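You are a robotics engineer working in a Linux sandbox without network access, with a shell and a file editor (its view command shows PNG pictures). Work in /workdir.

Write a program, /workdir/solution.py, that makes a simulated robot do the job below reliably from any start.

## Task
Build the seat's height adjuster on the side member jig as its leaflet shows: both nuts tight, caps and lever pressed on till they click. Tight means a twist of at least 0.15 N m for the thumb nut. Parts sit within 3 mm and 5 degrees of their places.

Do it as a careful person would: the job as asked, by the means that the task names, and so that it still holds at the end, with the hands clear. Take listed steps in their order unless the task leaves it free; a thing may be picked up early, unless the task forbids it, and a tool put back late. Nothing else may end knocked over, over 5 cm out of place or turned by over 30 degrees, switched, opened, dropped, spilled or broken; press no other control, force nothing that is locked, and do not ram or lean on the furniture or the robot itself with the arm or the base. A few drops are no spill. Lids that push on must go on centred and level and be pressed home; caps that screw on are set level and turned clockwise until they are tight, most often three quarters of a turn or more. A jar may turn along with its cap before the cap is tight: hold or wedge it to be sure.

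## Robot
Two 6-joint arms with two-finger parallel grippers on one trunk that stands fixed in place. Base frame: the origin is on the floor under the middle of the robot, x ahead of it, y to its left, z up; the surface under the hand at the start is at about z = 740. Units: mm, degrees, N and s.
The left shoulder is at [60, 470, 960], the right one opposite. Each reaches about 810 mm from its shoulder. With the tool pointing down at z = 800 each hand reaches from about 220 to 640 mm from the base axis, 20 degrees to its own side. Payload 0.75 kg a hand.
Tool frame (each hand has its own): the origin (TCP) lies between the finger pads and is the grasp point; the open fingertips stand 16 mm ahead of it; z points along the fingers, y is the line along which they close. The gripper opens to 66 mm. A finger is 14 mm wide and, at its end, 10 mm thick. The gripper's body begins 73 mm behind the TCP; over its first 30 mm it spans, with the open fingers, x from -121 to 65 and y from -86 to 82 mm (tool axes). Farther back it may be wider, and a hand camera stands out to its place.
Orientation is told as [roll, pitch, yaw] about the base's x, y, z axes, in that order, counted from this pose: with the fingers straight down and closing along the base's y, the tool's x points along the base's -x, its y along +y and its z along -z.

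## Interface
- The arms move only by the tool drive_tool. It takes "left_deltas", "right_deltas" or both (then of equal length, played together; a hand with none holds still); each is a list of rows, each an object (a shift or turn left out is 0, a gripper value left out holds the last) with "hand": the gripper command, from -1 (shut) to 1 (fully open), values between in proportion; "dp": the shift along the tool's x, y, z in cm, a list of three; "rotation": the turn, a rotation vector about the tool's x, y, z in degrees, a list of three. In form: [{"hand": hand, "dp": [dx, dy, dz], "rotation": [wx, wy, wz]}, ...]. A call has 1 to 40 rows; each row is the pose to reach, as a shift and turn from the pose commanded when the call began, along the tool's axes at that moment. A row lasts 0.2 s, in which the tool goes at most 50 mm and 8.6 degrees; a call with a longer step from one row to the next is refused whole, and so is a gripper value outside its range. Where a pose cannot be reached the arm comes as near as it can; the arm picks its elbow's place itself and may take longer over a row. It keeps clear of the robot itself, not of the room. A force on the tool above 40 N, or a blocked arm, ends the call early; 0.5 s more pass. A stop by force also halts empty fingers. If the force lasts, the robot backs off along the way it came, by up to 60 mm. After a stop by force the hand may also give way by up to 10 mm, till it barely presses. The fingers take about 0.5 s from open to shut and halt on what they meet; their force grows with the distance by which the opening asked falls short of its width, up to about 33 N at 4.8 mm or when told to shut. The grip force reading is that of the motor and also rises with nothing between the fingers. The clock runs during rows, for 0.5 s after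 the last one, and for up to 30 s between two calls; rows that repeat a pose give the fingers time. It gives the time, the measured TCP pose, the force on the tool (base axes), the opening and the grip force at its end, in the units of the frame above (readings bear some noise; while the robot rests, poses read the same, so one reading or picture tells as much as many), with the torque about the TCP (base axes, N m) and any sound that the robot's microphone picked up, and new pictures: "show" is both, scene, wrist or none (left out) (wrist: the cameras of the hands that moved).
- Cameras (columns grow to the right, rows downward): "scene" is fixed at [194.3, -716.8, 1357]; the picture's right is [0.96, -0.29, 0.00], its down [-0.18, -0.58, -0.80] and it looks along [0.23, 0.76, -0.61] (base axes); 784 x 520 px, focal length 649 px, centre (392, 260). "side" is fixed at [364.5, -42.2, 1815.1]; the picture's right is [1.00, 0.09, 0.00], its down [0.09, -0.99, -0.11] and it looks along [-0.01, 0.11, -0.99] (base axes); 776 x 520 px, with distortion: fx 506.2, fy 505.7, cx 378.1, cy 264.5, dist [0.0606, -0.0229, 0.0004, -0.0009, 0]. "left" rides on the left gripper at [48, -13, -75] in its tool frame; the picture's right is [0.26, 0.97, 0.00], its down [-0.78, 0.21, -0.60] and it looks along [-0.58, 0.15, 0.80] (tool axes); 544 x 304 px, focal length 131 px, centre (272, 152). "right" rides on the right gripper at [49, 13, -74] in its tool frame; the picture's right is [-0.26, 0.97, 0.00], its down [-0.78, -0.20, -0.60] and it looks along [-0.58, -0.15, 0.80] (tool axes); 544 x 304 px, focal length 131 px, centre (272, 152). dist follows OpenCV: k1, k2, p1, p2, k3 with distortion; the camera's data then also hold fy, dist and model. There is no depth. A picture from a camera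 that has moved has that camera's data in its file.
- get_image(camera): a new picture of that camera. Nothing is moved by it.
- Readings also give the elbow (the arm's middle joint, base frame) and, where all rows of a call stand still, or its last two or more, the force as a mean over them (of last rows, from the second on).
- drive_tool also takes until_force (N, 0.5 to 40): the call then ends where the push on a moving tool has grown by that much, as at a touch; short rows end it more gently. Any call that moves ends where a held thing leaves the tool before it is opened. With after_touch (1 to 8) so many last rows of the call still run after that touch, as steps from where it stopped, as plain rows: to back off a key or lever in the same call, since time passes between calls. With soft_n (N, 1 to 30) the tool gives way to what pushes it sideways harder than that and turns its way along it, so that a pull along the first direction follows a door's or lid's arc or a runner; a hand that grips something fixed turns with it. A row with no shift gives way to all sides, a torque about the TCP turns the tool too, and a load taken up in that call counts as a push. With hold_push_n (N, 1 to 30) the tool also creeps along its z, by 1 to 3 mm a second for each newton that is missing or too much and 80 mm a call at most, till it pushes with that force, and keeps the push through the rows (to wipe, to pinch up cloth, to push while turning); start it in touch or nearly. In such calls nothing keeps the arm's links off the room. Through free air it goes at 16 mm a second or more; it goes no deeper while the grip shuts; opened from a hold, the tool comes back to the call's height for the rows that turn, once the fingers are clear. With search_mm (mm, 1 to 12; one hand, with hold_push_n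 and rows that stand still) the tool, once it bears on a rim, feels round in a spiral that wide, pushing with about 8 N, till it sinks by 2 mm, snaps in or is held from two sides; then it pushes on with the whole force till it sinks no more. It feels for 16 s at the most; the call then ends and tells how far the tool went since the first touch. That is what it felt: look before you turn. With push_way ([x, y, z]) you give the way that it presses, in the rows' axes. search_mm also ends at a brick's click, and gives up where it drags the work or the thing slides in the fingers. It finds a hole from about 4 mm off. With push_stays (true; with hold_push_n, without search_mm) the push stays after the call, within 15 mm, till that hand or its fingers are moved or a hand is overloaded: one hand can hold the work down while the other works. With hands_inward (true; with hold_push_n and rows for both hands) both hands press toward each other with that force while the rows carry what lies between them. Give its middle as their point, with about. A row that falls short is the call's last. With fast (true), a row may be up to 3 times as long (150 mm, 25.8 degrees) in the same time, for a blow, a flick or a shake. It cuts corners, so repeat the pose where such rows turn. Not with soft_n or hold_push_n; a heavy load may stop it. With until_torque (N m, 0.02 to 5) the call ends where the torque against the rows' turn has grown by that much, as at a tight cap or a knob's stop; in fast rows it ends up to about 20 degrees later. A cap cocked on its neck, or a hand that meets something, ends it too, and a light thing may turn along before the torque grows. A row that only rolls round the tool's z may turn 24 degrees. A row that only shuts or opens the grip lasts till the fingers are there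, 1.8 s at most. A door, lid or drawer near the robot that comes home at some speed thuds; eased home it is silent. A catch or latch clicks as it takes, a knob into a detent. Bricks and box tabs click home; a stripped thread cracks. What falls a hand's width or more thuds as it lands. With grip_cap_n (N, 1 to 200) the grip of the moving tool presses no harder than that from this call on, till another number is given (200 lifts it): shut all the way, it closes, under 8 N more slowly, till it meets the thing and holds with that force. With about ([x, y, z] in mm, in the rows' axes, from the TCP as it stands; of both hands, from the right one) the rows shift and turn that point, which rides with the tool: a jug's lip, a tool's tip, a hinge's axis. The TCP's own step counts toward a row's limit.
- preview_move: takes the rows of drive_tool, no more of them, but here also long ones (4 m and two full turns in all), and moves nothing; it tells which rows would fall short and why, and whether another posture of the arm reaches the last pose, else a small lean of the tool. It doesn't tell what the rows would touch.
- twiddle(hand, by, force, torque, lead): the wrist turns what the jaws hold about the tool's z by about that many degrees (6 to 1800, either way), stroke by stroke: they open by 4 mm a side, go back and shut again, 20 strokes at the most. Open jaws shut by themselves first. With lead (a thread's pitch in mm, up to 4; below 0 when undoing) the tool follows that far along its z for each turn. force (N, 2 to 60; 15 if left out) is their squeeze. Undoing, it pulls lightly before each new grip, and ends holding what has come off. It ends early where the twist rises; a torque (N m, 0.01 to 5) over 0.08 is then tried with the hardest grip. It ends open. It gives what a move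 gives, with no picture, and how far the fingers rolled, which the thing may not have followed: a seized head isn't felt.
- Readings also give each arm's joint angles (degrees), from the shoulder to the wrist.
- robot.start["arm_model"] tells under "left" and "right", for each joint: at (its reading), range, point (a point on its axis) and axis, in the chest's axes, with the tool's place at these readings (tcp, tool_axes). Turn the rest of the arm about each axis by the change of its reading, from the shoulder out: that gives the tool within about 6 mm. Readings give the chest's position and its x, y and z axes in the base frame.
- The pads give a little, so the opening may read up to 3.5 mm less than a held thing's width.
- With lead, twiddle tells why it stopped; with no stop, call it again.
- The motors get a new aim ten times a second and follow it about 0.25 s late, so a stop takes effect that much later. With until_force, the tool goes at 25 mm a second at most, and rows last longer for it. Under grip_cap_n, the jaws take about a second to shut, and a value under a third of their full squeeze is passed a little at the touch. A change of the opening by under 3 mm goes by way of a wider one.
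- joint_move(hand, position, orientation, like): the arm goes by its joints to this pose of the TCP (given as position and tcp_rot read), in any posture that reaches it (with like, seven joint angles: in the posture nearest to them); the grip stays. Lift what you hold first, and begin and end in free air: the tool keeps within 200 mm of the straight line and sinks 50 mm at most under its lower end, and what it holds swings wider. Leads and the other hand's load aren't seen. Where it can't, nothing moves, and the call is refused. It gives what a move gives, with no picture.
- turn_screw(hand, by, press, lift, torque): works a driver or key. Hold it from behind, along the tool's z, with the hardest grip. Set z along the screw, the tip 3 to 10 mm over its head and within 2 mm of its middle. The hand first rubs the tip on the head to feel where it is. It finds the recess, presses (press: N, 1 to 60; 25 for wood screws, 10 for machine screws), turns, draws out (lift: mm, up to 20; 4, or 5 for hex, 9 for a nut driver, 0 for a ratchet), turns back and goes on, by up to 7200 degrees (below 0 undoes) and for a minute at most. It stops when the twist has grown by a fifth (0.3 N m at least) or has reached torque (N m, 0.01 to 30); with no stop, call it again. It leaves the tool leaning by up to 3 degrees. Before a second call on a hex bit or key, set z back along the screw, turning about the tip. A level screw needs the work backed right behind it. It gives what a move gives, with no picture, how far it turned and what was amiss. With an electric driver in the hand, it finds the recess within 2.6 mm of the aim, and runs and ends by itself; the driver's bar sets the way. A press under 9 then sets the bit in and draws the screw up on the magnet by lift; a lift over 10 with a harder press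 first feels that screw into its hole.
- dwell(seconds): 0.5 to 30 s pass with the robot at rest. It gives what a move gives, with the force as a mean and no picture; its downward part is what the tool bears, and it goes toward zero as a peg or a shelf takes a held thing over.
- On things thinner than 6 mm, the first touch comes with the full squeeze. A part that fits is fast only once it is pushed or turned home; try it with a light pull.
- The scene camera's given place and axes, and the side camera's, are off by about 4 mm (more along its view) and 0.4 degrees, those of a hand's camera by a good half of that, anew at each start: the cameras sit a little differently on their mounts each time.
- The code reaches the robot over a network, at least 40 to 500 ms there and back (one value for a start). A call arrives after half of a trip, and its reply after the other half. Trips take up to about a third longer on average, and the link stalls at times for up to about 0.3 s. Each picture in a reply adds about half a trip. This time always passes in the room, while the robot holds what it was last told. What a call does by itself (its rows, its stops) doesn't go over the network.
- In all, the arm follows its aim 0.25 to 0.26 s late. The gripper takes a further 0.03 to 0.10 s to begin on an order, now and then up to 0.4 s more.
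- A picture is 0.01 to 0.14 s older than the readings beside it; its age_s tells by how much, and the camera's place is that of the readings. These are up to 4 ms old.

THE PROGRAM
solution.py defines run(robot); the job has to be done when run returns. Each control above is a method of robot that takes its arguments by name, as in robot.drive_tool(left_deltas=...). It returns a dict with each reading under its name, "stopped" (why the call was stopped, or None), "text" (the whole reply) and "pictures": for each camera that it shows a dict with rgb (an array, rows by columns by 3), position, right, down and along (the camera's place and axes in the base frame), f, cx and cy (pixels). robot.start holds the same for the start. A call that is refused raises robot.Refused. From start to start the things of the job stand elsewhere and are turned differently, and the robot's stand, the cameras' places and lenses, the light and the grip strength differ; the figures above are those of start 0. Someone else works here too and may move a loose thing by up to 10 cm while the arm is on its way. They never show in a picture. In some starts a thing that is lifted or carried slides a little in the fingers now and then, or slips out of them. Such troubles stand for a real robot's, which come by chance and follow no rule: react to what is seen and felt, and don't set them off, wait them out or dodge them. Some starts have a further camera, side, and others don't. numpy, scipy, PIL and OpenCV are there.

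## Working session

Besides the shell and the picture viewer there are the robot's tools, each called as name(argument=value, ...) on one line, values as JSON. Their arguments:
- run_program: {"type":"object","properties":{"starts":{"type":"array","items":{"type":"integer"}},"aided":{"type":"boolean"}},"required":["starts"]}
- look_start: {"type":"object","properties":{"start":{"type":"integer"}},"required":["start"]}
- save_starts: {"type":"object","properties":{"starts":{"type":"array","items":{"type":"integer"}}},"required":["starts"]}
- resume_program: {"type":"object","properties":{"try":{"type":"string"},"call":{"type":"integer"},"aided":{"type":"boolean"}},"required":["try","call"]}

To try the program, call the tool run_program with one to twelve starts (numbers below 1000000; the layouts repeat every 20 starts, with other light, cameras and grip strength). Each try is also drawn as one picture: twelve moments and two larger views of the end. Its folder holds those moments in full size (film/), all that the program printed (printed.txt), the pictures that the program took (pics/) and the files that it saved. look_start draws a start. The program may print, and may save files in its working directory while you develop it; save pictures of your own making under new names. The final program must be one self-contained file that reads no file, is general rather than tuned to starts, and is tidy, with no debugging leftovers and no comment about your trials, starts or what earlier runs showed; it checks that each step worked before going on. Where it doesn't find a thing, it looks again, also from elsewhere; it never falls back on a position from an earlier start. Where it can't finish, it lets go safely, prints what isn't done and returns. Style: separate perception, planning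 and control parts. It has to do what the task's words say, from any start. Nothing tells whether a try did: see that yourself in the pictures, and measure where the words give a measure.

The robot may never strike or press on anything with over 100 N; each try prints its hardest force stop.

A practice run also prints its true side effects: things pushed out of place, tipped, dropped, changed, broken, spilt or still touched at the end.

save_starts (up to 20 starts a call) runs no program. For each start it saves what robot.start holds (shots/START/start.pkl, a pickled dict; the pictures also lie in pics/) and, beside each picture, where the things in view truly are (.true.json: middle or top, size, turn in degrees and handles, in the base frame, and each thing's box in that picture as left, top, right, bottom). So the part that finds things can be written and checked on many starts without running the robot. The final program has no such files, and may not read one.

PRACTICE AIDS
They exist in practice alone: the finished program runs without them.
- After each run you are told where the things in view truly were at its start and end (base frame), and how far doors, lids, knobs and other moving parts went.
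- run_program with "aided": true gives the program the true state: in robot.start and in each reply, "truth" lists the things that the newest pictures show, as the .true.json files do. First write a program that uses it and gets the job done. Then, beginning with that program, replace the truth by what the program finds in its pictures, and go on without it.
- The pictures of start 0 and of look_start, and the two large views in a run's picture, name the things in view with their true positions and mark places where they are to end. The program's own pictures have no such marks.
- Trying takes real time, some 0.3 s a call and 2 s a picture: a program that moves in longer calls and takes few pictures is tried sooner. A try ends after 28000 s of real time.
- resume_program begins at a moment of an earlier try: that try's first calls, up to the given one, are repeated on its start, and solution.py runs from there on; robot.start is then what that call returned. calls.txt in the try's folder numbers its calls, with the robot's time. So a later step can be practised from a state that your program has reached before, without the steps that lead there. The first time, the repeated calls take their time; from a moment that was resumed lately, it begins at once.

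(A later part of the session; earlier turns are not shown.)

```bash
cd /workdir && ls && wc -l src/s*.py && cat src/s6_survey.py
```

```text
ba.py
base.py
build.py
cal8.pkl
core.py
creep.npy
dev.py
dv.py
e1.py
e10.py
e11.py
e12.py
e13.py
e14.py
e15.py
e16.py
e17.py
e18.py
e19.py
e2.py
e20.py
e21.py
e22.py
e23.py
e24.py
e25.py
e26.py
e27.py
e28.py
e29.py
e3.py
e30.py
e4.py
e5.py
e6.py
e7.py
e8.py
e9.py
ed.py
f.sh
final.py
fing.py
fing2.py
fitlib.py
fr1.py
jigfit.py
jigs.pkl
kin1.pkl
kin1.py
kin2.py
kin3.py
lay.py
mont.py
nt.sh
nuts.pkl
o88.txt
pfit.py
pics
pins.py
pins2.py
rect.py
runs
shots
solution.py
src
src_024
src_025
src_029
src_032
src_033
src_035
src_037
src_038
src_039
src_040
src_042
start0
t1.py
t10.out
t10.py
t10a.out
t10b.out
t10b.py
t11.py
t12.py
t13.py
t14.py
t15.py
t16.py
t17.py
t18.py
t19.py
t2.py
t20.py
t21.py
t22.py
t23.py
t24.py
t25.py
t26.py
t27.py
t28.py
t29.py
t3.py
t30.py
t31.py
t32.py
t33.py
t34.py
t35.py
t36.py
t37.py
t38.py
t39.py
t4.py
t40.py
t41.py
t42.py
t43.py
t44.py
t45.py
t46.py
t47.py
t48.py
t49.py
t5.py
t50.py
t51.py
t52.py
t53.py
t54.py
t55.py
t56.py
t57.py
t58.py
t59.py
t6.py
t60.py
t61.py
t62.py
t63.py
t64.py
t65.py
t66.py
t67.py
t68.py
t69.py
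t7.py
t70.py
t71.py
t72.py
t73.py
t74.py
t75.py
t75a.out
t75b.out
t76.py
t77.py
t78.py
t79.py
t8.py
t80.py
t81.py
t82.py
t83.py
t84.py
t85.py
t86.py
t87.py
t88.py
t89.py
t9.py
t90.py
t91.py
t92.py
t93.py
v
x1.py
x10.py
x11.py
x12.py
x13.py
x14.py
x15.py
x16.py
x17.py
x18.py
x19.py
x2.py
x20.py
x3.py
x4.py
x5.py
x6.py
x7.py
x8.py
x9.py
   153 src/s0_common.py
   327 src/s1_shapes.py
   225 src/s2_vision.py
   396 src/s3_find.py
   375 src/s4_plan.py
   280 src/s5_control.py
   117 src/s6_survey.py
   397 src/s7_hand.py
   152 src/s8_job.py
  2422 total


class Surveyor:
    """Takes the hand cameras round to calibrate the arms and to find the parts."""
    LOOKOUTS = ((420, 70, 950), (380, -30, 970), (400, 170, 970), (440, 20, 1000))
    JIG_VIEWS = ((10, 60, 900, -20, 0), (-30, -20, 870, -75, 0), (-10, 40, 860, -50, 20),
                 (20, 60, 850, 50, 0))
    TABLE_VIEWS = ((330, 90, 930, 0), (330, 300, 930, 0), (530, 300, 940, 0), (520, 110, 930, 12))

    def __init__(self, rig, scene):
        self.rig, self.scene, self.calibration = rig, scene, rig.calibration

    def fit_jig(self, view, reaches):
        expected, covariance = self.calibration.expect(view.side, view.joints)
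        into = inverse(self.calibration.place_camera(view))
        others = [(shape, into @ at) for shape, at in self.scene.things()[1:]]
        return view.fit(JIG, expected, covariance, reaches, others)

    def sight_jig(self, view, anywhere=False):
        """Adds what a view shows of the jig to the calibration; it may be sought all over the view."""
        fit = self.fit_jig(view, (8, 6, 4, 3, 2, 1.5))
        if anywhere and fit.agreement < 0.8:
            other = first_jig_fit(view, *self.calibration.expect(view.side, view.joints))
            if other.seen > 300 and other.agreement > fit.agreement:
                fit = other
        note('   sight', fit.seen, fit.agreement)
        if fit.agreement > 0.7 and fit.seen > 100:
            self.calibration.add(view.side, view.joints, fit)
            self.calibration.place_camera(view)

    def sight_fingers(self, view):
        expected, covariance = self.calibration.expect(view.side)
        fingers = Fingers(view.gap)
        fits = [view.fit(fingers, expected, covariance, (6, 4, 3, 2, 1.5),
                         first=twisted(expected, np.array([x, y, 0, 0, 0, 0.0])))
                for x in (0, -3, 3) for y in (0, -3, 3)]
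        fit = max(fits, key=lambda each: each.agreement)
        if fit.agreement > 0.8:
            self.calibration.add(view.side, None, fit)
        return fit.agreement > 0.8

    def calibrate(self, arm):
        """Finds the jig with one arm and looks at it from several sides, until the views agree."""
        for x, y, z in self.LOOKOUTS:
            arm.move(hand_pose(x, y * arm.sign, z, 15 * DEG * arm.sign), gap=66)
            lookout = arm.look()
            rough = first_jig_fit(lookout, *self.calibration.expect(arm.side, lookout.joints))
            if rough.agreement < 0.6:
                continue
            views, (jig_x, jig_y, _) = [], (lookout.camera @ rough.pose)[:3, 3]
            for x, y, z, yaw, tilt in self.JIG_VIEWS:
                arm.move(hand_pose(jig_x + x, jig_y + y * arm.sign, z, yaw * DEG * arm.sign, tilt * DEG))
                views.append(arm.look())
                self.sight_jig(views[-1], anywhere=True)
            views.insert(0, lookout)
            fits = [(view.joints, self.fit_jig(view, (6, 4, 3, 2, 1.5))) for view in views]
            agreeing = [(joints, fit) for joints, fit in fits if fit.agreement > 0.68]
            note('calibrated', arm.side, rough.seen, rough.agreement, *[fit.agreement for _, fit in fits])
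            self.calibration.forget(arm.side)
            for joints, fit in agreeing:
                self.calibration.add(arm.side, joints, fit)
            if len(agreeing) >= len(views) - 1 and sum(map(self.sight_fingers, views[:3])):
                return views
            self.calibration.forget(arm.side)
        raise Trouble(f"the jig was not made out with the {arm.side} hand's camera")

    def scan(self, arm, shift=(0, 0), yaw=0.0):
        """Looks over the arm's half of the table."""
        views, jig_y = [], self.calibration.jig[1, 3]
        for x, y, z, tilt in self.TABLE_VIEWS:
            arm.move(hand_pose(x + shift[0], jig_y + (y + shift[1]) * arm.sign, z,
                               yaw * arm.sign, tilt * DEG), gap=66)
            views.append(arm.look())
            if abs(y) < 200:
                self.sight_jig(views[-1])
        return views

    def search(self, kind, near):
        """Looks for one more part of a kind: round a place first, then all over the table."""
        scene, views = self.scene, []
        known, look_harder = len(scene.loose_of(kind)), scene.locate if kind.large else scene.comb
        sides = sorted(SIDES, key=lambda side: np.linalg.norm(
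            self.rig.arms[side].kinematics.shoulder - near))

        def found():
            return len(scene.loose_of(kind)) > known

        for x, y, yaw in ((-60, 0, 0), (-40, 70, -35), (-40, -70, 35), (40, 0, 0), (110, 0, 0)):
            arm = self.rig.use(sides[0])
            tool = hand_pose(np.clip(near[0] + x, 290, 560), near[1] + y, 870, yaw * DEG)
            arm.move(arm.aloft(arm.tool), tool, gap=66)
            views.append(arm.look())
            scene.update(views[-1])
            for part, view in product(scene.loose_of(kind), views[:-1]):
                if part in scene.loose and not kind.large:
                    scene.review(part, view)
            if len(views) > 1 and found() and not kind.large:
                return
        look_harder(kind, views)
        for (x, y, yaw), side in product(((0, 0, 0), (-40, 90, 40), (30, -60, -30)), sides):
            if not found():
                views = self.scan(self.rig.use(side), (x, y), yaw * DEG)
                for view in views:
                    scene.update(view)
            if not found():
                look_harder(kind, views)
        if not found():
            raise Hopeless(f"a {kind.name} is missing")

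    def survey(self):
        views = []
        for side in SIDES:
            arm = self.rig.use(side)
            views += self.calibrate(arm) + self.scan(arm)
        for view in views:
            self.calibration.place_camera(view)
            self.scene.update(view)
```

```bash
cd /workdir && cat src/s3_find.py
```

```text
# ======================================================================================
# Perception: finding things by colour
# ======================================================================================

class Plan:
    """A picture's colours as seen from straight above, true to scale at one height."""

    def __init__(self, view, height, area, cell):
        x0, x1, y0, y1 = area
        self.cell = cell
        x, y = np.meshgrid(np.arange(x0, x1, cell), np.arange(y0, y1, cell))
        self.places = np.dstack([x, y])
        points = np.dstack([x, y, 0 * x + height])
        rays = points - view.camera[:3, 3]
        self.slant = np.linalg.norm(rays[..., :2], axis=2) / -rays[..., 2]
        points = carry(inverse(view.camera), points)
        self.valid = view.shows(points)
        self.shade, self.red, self.blue = np.moveaxis(view.colours_at(view.pixels(points)), 2, 0)
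        self.table = np.hypot(self.red, self.blue) < 0.09

    def stamp(self, outlines, yaw, radius):
        """A square mask with the turned outlines filled in."""
        half = int(radius / self.cell)
        mask = np.zeros((2 * half + 1, 2 * half + 1), np.float32)
        for outline in outlines:
            cells = outline @ turn((0, 0, yaw))[:2, :2].T / self.cell + half
            cv2.fillPoly(mask, [np.round(cells * 16).astype(np.int32)], 1.0, shift=4)
        return mask

    def grown(self, mask, margin):
        size = 2 * round(margin / self.cell) + 1
        return cv2.dilate(mask, cv2.getStructuringElement(cv2.MORPH_ELLIPSE, (size, size)))

    def vote(self, evidence, stamp):
        """For each place of the stamp, the share of it that agrees less the share that does not."""
        signed = np.where(self.valid, 2 * evidence.astype(np.float32) - 1, 0).astype(np.float32)
        return cv2.filter2D(signed, -1, stamp / abs(stamp).sum(), borderType=cv2.BORDER_CONSTANT)


def jig_guesses(view):
    """Likely poses of the jig: a grey plate on the green table, with a dark rail."""
    plan = Plan(view, TABLE_Z + BASE_TOP, (220, 580, -420, 420), 3.0)
    guesses = []
    for yaw in np.arange(-9, 10, 3) * DEG:
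        plate = plan.stamp([box(-88, 88, -148, 148)], yaw, 210)
        border = plan.stamp([box(-104, 104, -168, 168)], yaw, 210) - plate
        rail = plan.stamp([box(-78, -54, -140, 140)], yaw, 210)
        score = (plan.vote(~plan.table, plate) + plan.vote(plan.table, border)
                 + 0.5 * plan.vote(plan.shade < -0.45, rail))
        best = np.unravel_index(score.argmax(), score.shape)
        guesses.append((score[best], level_pose(*plan.places[best], TABLE_Z, yaw)))
    return [guess for _, guess in sorted(guesses, key=lambda pair: -pair[0])]


def first_jig_fit(view, expected, covariance):
    """The best fit of the jig where the camera's place is only roughly known."""
    best = Fit(expected)
    for guess in jig_guesses(view)[:4]:
        for height in (0, -12, 12):
            first = inverse(view.camera) @ raised(guess, height)
            fit = view.fit(JIG, first, covariance, (12, 10, 8, 5, 3, 2, 1.5))
            if fit.agreement * fit.seen > best.agreement * best.seen:
                best = fit
            if best.agreement > 0.88 and best.seen > 350:
                return best
    return best


def part_guesses(view, kind, foot):
    """Poses at which a patch of a part's colour has its outline, each with a score up to 1."""
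    shape, (x, y, _) = kind.shape, view.camera[:3, 3]
    area = (max(215, x - 330), min(720, x + 330), y - 330, y + 330)
    plan = Plan(view, foot + kind.bulk, area, 3.0 if kind.period else 2.0)
    evidence, outlines = kind.colour(plan), [each - shape.middle for each in shape.outlines]
    yaws, scores = np.arange(0, kind.period or 0.1, 10 * DEG), []
    for yaw in yaws:
        body = plan.stamp(outlines, yaw, shape.radius + 14)
        border = plan.grown(body, 10) - plan.grown(body, 3)
        scores.append(plan.vote(evidence, body / body.sum() - border / border.sum()))
    around = plan.stamp([disc(0, 0, 36)], 0, 38) - plan.stamp([disc(0, 0, 22)], 0, 38)
    bare = plan.vote(plan.table, around)
    plausible = bare > -0.45 if foot == TABLE_Z else bare < 0.2 * (foot != TABLE_Z + kind.stored)
    score, guesses = np.max(scores, axis=0) * (plausible & (plan.slant < 1.8)), []
    while score.max() > 0.45 and len(guesses) < kind.count + 2:
        best = np.unravel_index(score.argmax(), score.shape)
        yaw = yaws[np.argmax([each[best] for each in scores])]
        at = level_pose(*plan.places[best], foot, yaw) @ level_pose(*-shape.middle, 0)
        guesses.append((score[best], at))
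        score[np.linalg.norm(plan.places - plan.places[best], axis=2) < 20] = 0
    return guesses


def outline_guess(view, kind, foot):
    """The level pose at which a part's rim best follows the edges in a view, whatever its colour."""
    shape, (x, y, _) = kind.shape, view.camera[:3, 3]
    rim = np.median(shape.heights[shape.heights > 0])
    plan = Plan(view, foot + rim, (x - 200, x + 200, y - 200, y + 200), 2.0)
    slopes = sum((cv2.Sobel(layer, -1, 1, 0) + 1j * cv2.Sobel(layer, -1, 0, 1)) ** 2
                 for layer in (plan.shade, plan.red, plan.blue))
    edges = slopes / (abs(slopes) + 0.1) * (plan.valid & (plan.slant < 1.8))
    points = (shape.points[:, :2] - shape.middle) @ (1, 1j)
    normals, on_rim = shape.directions[:, :2] @ (1j, -1), shape.points[:, 2] > rim / 2
    half, best = int(shape.radius / plan.cell) + 3, (-np.inf, None)
    for yaw in np.arange(0, kind.period, 6 * DEG):
        stamp = np.zeros((2 * half + 1, 2 * half + 1), complex)
        cells = np.round(points[on_rim] * np.exp(1j * yaw) / plan.cell) + half + half * 1j
        stamp[cells.imag.astype(int), cells.real.astype(int)] = (normals[on_rim] * np.exp(1j * yaw)) ** 2
        score = sum(cv2.filter2D(side(edges).astype(np.float32), -1, side(stamp).astype(np.float32),
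                                 borderType=cv2.BORDER_CONSTANT) for side in (np.real, np.imag))
        if score.max() > best[0]:
            best = score.max(), level_pose(*plan.places.reshape(-1, 2)[score.argmax()], foot, yaw)
    return best[1] @ level_pose(*-shape.middle, 0)


@dataclass(eq=False)
class Part:
    """A part as last seen: its pose, the weight of the evidence, and the pose's covariance."""
    kind: Kind
    pose: np.ndarray
    weight: float = 1.0
    doubt: np.ndarray = field(default_factory=lambda: np.zeros((6, 6)))
    agreement: float = 0.0      # of its edges with the last view of it

    @property
    def middle(self):
        return carry(self.pose, np.r_[self.kind.shape.middle, 0])

    def loosen(self, shift, angle):
        """Allows for its having moved by so many mm and degrees."""
        turning = np.ones(3) * angle * (1, 1, 1 if self.kind.period else 0.001)
        self.doubt = self.doubt + spread(shift, turning)

    def turn_by(self, step):
        """Moves it by a pose that is given in its own frame."""
        into = adjoint(inverse(step))
        self.pose, self.doubt = self.pose @ step, into @ self.doubt @ into.T

    def overlaps(self, other):
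        return np.linalg.norm(self.middle - other.middle) < 18 or any(
            b.kind.shape.height_at(carry(inverse(b.pose) @ a.pose, a.kind.shape.points)).mean() > 1
            for a, b in ((self, other), (other, self)))

    def fit(self, view, others, reaches=(4, 3, 2, 1.5)):
        """What a view makes of it: the edges' agreement, the share in sight, pose and doubt.

        Its apparent size tells little of its distance, so that is allowed to err.
        """
        shape, into = self.kind.shape, inverse(view.camera)
        at, others = into @ self.pose, [(other, into @ place) for other, place in others]
        sight = np.r_[at[:3, 3] @ at[:3, :3], 0, 0, 0] * (0.003 + 0.12 / shape.radius)
        total = self.doubt + np.outer(sight, sight)
        fit = (view.brass if self.kind is LYING_NUT else view).fit(shape, at, total, reaches, others)
        share = self.doubt @ np.linalg.inv(total)
        gained = total - np.linalg.inv(np.linalg.inv(total) + fit.information)
        return (fit.agreement, fit.seen / shape.showing,
                twisted(self.pose, share @ twist_between(at, fit.pose)),
                self.doubt - share @ gained @ share.T)

    def coloured(self, view):
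        """The share of its outline's inside that has its colour in a view."""
        x, y, z = self.middle
        plan = Plan(view, z + self.kind.bulk, (x - 80, x + 80, y - 80, y + 80), 2.0)
        local = (plan.places - self.pose[:2, 3]) @ self.pose[:2, :2]
        inside = plan.valid & (self.kind.shape.height_at(local) > 0)
        return (self.kind.colour(plan) & inside).sum() / max(1, inside.sum())

    def shows_bore(self, view):
        """Whether the middle of its top face is darker than a ring round that."""
        shape = self.kind.shape
        rings = [np.insert(np.vstack([disc(0, 0, inner), disc(0, 0, outer)]), 2, shape.length, 1)
                 for inner, outer in ((1, 2.5), (5.6, 6.6))]
        points = carry(inverse(view.camera) @ self.pose @ shape.stance, rings)
        bore, face = view.colours_at(view.pixels(points)) @ (1, 1, 0)
        return np.percentile(face, 10) - np.percentile(bore, 90) > 0.06


def detect(view, kind, foot, others):
    """The parts of a kind that stand at one height."""
    found, eye = [], view.camera[:3, 3]
    for score, guess in part_guesses(view, kind, foot):
        part = Part(kind, guess)
        part.loosen((4, 4, 0.6), (0.1, 0.1, 5))
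        agreement, in_sight, part.pose, _ = part.fit(view, others)
        part.weight = score * agreement ** 2 * min(1, 250 / np.linalg.norm(part.middle - eye))
        if part.weight > 0.2 and in_sight > 0.35:
            found.append(part)
    return found


class Scene:
    """What lies where: the loose parts, the mounted ones, and where bare table was seen."""
    AREA, CELL = (180, 800, -720, 600), 2.0

    def __init__(self, calibration):
        self.calibration = calibration
        self.loose, self.mounted = [], []
        x0, x1, y0, y1 = self.AREA
        self.places = np.dstack(np.meshgrid(np.arange(x0, x1, self.CELL),
                                            np.arange(y0, y1, self.CELL)))
        self.table = np.zeros(self.places.shape[:2], bool)
        self.pad = self.table.copy()

    def things(self, without=None):
        return [(JIG, self.calibration.jig)] + [
            (part.kind.shape, part.pose) for part in self.loose + self.mounted if part is not without]

    def loose_of(self, kind):
        return [part for part in self.loose if part.kind.name == kind.name]

    def local(self, at):
        """The map's cells in the frame of a level pose."""
        return (self.places - at[:2, 3]) @ at[:2, :2]

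    def track(self, part, view, reaches=(4, 3, 2, 1.5)):
        """Refines a part's pose; tells whether the view shows it there."""
        part.loosen(0.3, 0.1)
        part.agreement, in_sight, at, doubt = part.fit(view, self.things(part), reaches)
        faint = part.kind in FAINT and part.agreement > 0.3 and part.coloured(view) > 0.85
        if (faint or part.agreement > 0.45) and in_sight > 0.12:
            part.pose, part.doubt = at, doubt
            return True
        return False

    def best_fit(self, kind, guesses, view, shift, angle, favour=0.0, reaches=(4, 3, 2, 1.5)):
        """The part that fits a view best near one of these poses; the first may be favoured."""
        parts = [Part(kind, guess) for guess in guesses]
        for part in parts:
            part.loosen(shift, angle)
            agreement, in_sight, part.pose, part.doubt = part.fit(view, self.things(), reaches)
            part.agreement = agreement * (in_sight > 0.12)
        return max(parts, key=lambda part: part.agreement + favour * (part is parts[0]))

    def support(self, part, views, reaches):
        """Fits a part to several views in turn; tells how much of its outline they bear out."""
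        agreements, shares = [], []
        for view in views:
            part.loosen(0.5, 0.3)
            agreement, in_sight, at, doubt = part.fit(view, self.things(), reaches)
            if agreement > 0.45 and in_sight > 0.12:
                part.pose, part.doubt = at, doubt
            agreements.append(agreement)
            shares.append(in_sight)
        sunk = carry(part.pose, part.kind.shape.points)[:, 2].min() < TABLE_Z - 8
        part.agreement = 0.0 if sunk else np.dot(agreements, shares) / max(sum(shares), 0.6)
        return (part.agreement - 0.4) * sum(shares)

    def locate(self, kind, views):
        """Finds a large part by several views together: it may lie askew on or against things."""
        middle, candidates = pose(np.r_[kind.shape.middle, 0]), self.loose_of(kind)
        self.loose = [part for part in self.loose if part not in candidates]
        slopes = [middle @ pose(axes=turn((x * DEG, y * DEG, 0))) @ inverse(middle)
                  for x, y in product((0, -22, 22), (0, -14, 14))]
        for view, foot in product(views, TABLE_Z + np.array([0, 13, MEMBER_TOP, 50])):
            by_colour = [guess for _, guess in part_guesses(view, kind, foot)[:1]]
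            for guess in by_colour + [outline_guess(view, kind, foot)]:
                parts = [Part(kind, guess @ slope) for slope in slopes]
                for part in parts:
                    part.loosen(5, 8)
                merits = [self.support(part, [view], (10, 8, 6, 4, 3, 2, 1.5)) for part in parts]
                candidates += [parts[index] for index in np.argsort(merits)[-2:]]
        for reaches, count in (((8, 5, 3, 2, 1.5), 5), ((4, 3, 2, 1.5), 3), ((3, 2, 1.5), 1)):
            for part in candidates:
                part.loosen(1.5, 2)
            merits = [self.support(part, views, reaches) for part in candidates]
            candidates = [candidates[index] for index in np.argsort(merits)[-count:]]
        for part in candidates:
            note('   located', kind.name, len(views), part.agreement, part.middle, part.pose[2, :2] / DEG)
            if part.agreement > 0.68:
                part.weight = 1.0
                self.admit(part)

    def each_posture(self, kinds, at, view):
        """For each of these postures of a small part, how it fits a view best about a pose."""
        def score(part):
            told = part.kind.bored is not None
            return part.agreement + told * (0.2 if part.shows_bore(view) == part.kind.bored else -0.4)

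        scores = {}
        for kind in kinds:
            part = max((self.best_fit(kind, [at @ spin], view, (3, 3, 0.4), (0.1, 0.1, 10))
                        for spin in NUT.spins[::2 if kind.period else 24]), key=score)
            scores[part] = score(part)
        note('   postures', *scores.values())
        return scores

    def refit(self, part, view, postures):
        """Takes a loose part's pose afresh from a view; gives the part, or None if it isn't there."""
        self.loose.remove(part)
        part.loosen((2, 2, 0.3), (0.1, 0.1, 2))
        if part.kind.large:     # its size tells its height
            part.loosen((0, 0, 1.2), (0.6, 0.6, 0))
        there = self.track(part, view)
        top = carry(inverse(view.camera) @ part.pose, [(0, 0, part.kind.shape.top)])
        if part.kind in postures and part.pose[2, 3] < TABLE_Z + PIN_TOP and view.shows(top)[0]:
            scores = self.each_posture(postures[part.kind], part.pose, view)
            favour = 0.15 if part.kind in POSTURES[BUSH] else 0.04
            best = max(scores, key=lambda each: scores[each] + favour * (each.kind is part.kind))
            if best.agreement > 0.48 and (best.kind is not part.kind or best.kind.period or not there):
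                part, there = best, True
        if not there or part.kind.large and part.weight < 1 and part.agreement < 0.7:
            return None
        self.loose.append(part)
        return part

    def jig_as_seen(self, view, *held):
        """The jig's pose for the arm in the posture of this view."""
        into = inverse(view.camera)
        others = self.things()[1:] + [(part.kind.shape, part.pose) for part in held]
        expected, covariance = self.calibration.expect(view.side, view.joints)
        fit = view.fit(JIG, expected, 4 * covariance,
                       others=[(shape, into @ at) for shape, at in others])
        note('   jig', fit.seen, fit.agreement, (view.camera @ fit.pose - self.calibration.jig)[:3, 3])
        return view.camera @ fit.pose if fit.agreement > 0.6 else self.calibration.jig

    def review(self, part, view):
        """Doubts a part whose edges a near view does not show; forgets it if its colour is gone too."""
        ray = part.middle - view.camera[:3, 3]
        if np.linalg.norm(ray) > 340 or np.hypot(*ray[:2]) > -1.2 * ray[2]:
            return
        trial = Part(part.kind, part.pose)
        trial.loosen((2.5, 2.5, 0.6), (0.1, 0.1, 2))
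        agreement, in_sight, _, _ = trial.fit(view, self.things(part))
        if in_sight > 0.5 and agreement < 0.45:
            part.weight = min(part.weight, 0.15)
            note('   review', part.kind.name, agreement, part.coloured(view))
            if part.coloured(view) < 0.5:
                self.loose.remove(part)

    def update(self, view):
        """Takes in all that a view shows of the table."""
        plan = Plan(view, TABLE_Z, self.AREA, self.CELL)
        table = (plan.valid & plan.table & (plan.slant < 2.2)).astype(np.uint8)
        self.table |= cv2.morphologyEx(table, cv2.MORPH_OPEN, np.ones((3, 3))) > 0
        for part in list(self.loose):
            self.review(part, view)
        jig = [(JIG, self.calibration.jig)]
        for kind in KINDS:
            for height in {0, kind.stored}:
                for part in detect(view, kind, TABLE_Z + height, jig):
                    if not JIG.height_at(carry(inverse(self.calibration.jig), part.middle)):
                        self.admit(part)

    def comb(self, kind, views):
        """Finds small parts by several views together: they may have toppled, or lie on the jig."""
        levels = TABLE_Z + np.array([0, BASE_TOP, MEMBER_TOP, LINK_TOP, RATCHET_TOP])
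        for view, foot in product(views, levels):
            for _, guess in part_guesses(view, kind, foot):
                part = Part(kind, guess)
                if (np.linalg.norm(guess[:3, 3] - view.camera[:3, 3]) > 260
                        or abs(self.level_under(part) - foot) > 3
                        or any(np.linalg.norm((other.pose - guess)[:2, 3]) < 14
                               for other in self.mounted if other.kind is kind)):
                    continue
                parts = self.each_posture(POSTURES.get(kind, [kind]), guess, view)
                part = max(parts, key=lambda each: self.support(each, views, (3, 2, 1.5)))
                part.weight, part.pose[2, 3] = 0.5 * part.agreement, foot
                note('   combed', part.kind.righted is not None, part.middle, *[each.agreement for each in parts], part.coloured(view))
                if part.agreement > (0.62 if kind is CAP else 0.7):
                    self.admit(part)

    def level_under(self, part):
        """How high the known things stand under a part."""
        points = (carry(part.pose, part.kind.shape.points) * 2 + part.middle) / 3
        tops = [np.where(own > 0, own + at[2, 3], TABLE_Z) for shape, at in self.things()
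                for own in [shape.height_at(carry(inverse(at), points))]]
        return np.percentile(np.max(tops, axis=0), 70)

    def admit(self, new):
        """Keeps the best supported parts that can lie side by side."""
        rivals = [part for part in self.loose if part.overlaps(new)]
        if any(part.weight >= new.weight for part in rivals):
            return
        self.loose = [part for part in self.loose if part not in rivals] + [new]
        alike = self.loose_of(new.kind)
        mounted = sum(part.kind.name == new.kind.name for part in self.mounted)
        if len(alike) + mounted > new.kind.count:
            self.loose.remove(min(alike, key=lambda part: part.weight))

    def vacate(self, part):
        """Notes what a part leaves behind when it is lifted: bare table, or its pad."""
        self.loose.remove(part)
        self.table, self.pad = self.ground([part])

    def ground(self, parts):
        """The cells of the table and of the links' pad, with those under these parts."""
        table, pad = self.table.copy(), self.pad.copy()
        for part in parts:
            local, height = self.local(part.pose), part.pose[2, 3] - TABLE_Z
            if height < 5:
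                under = (part.kind.shape.height_at(local) > 0).astype(np.uint8)
                table |= cv2.dilate(under, np.ones((7, 7))) > 0
            elif part.kind.stored and height < part.kind.stored + 5:
                pad |= (abs(local) < (105, 68)).all(2)
        return table, pad
```

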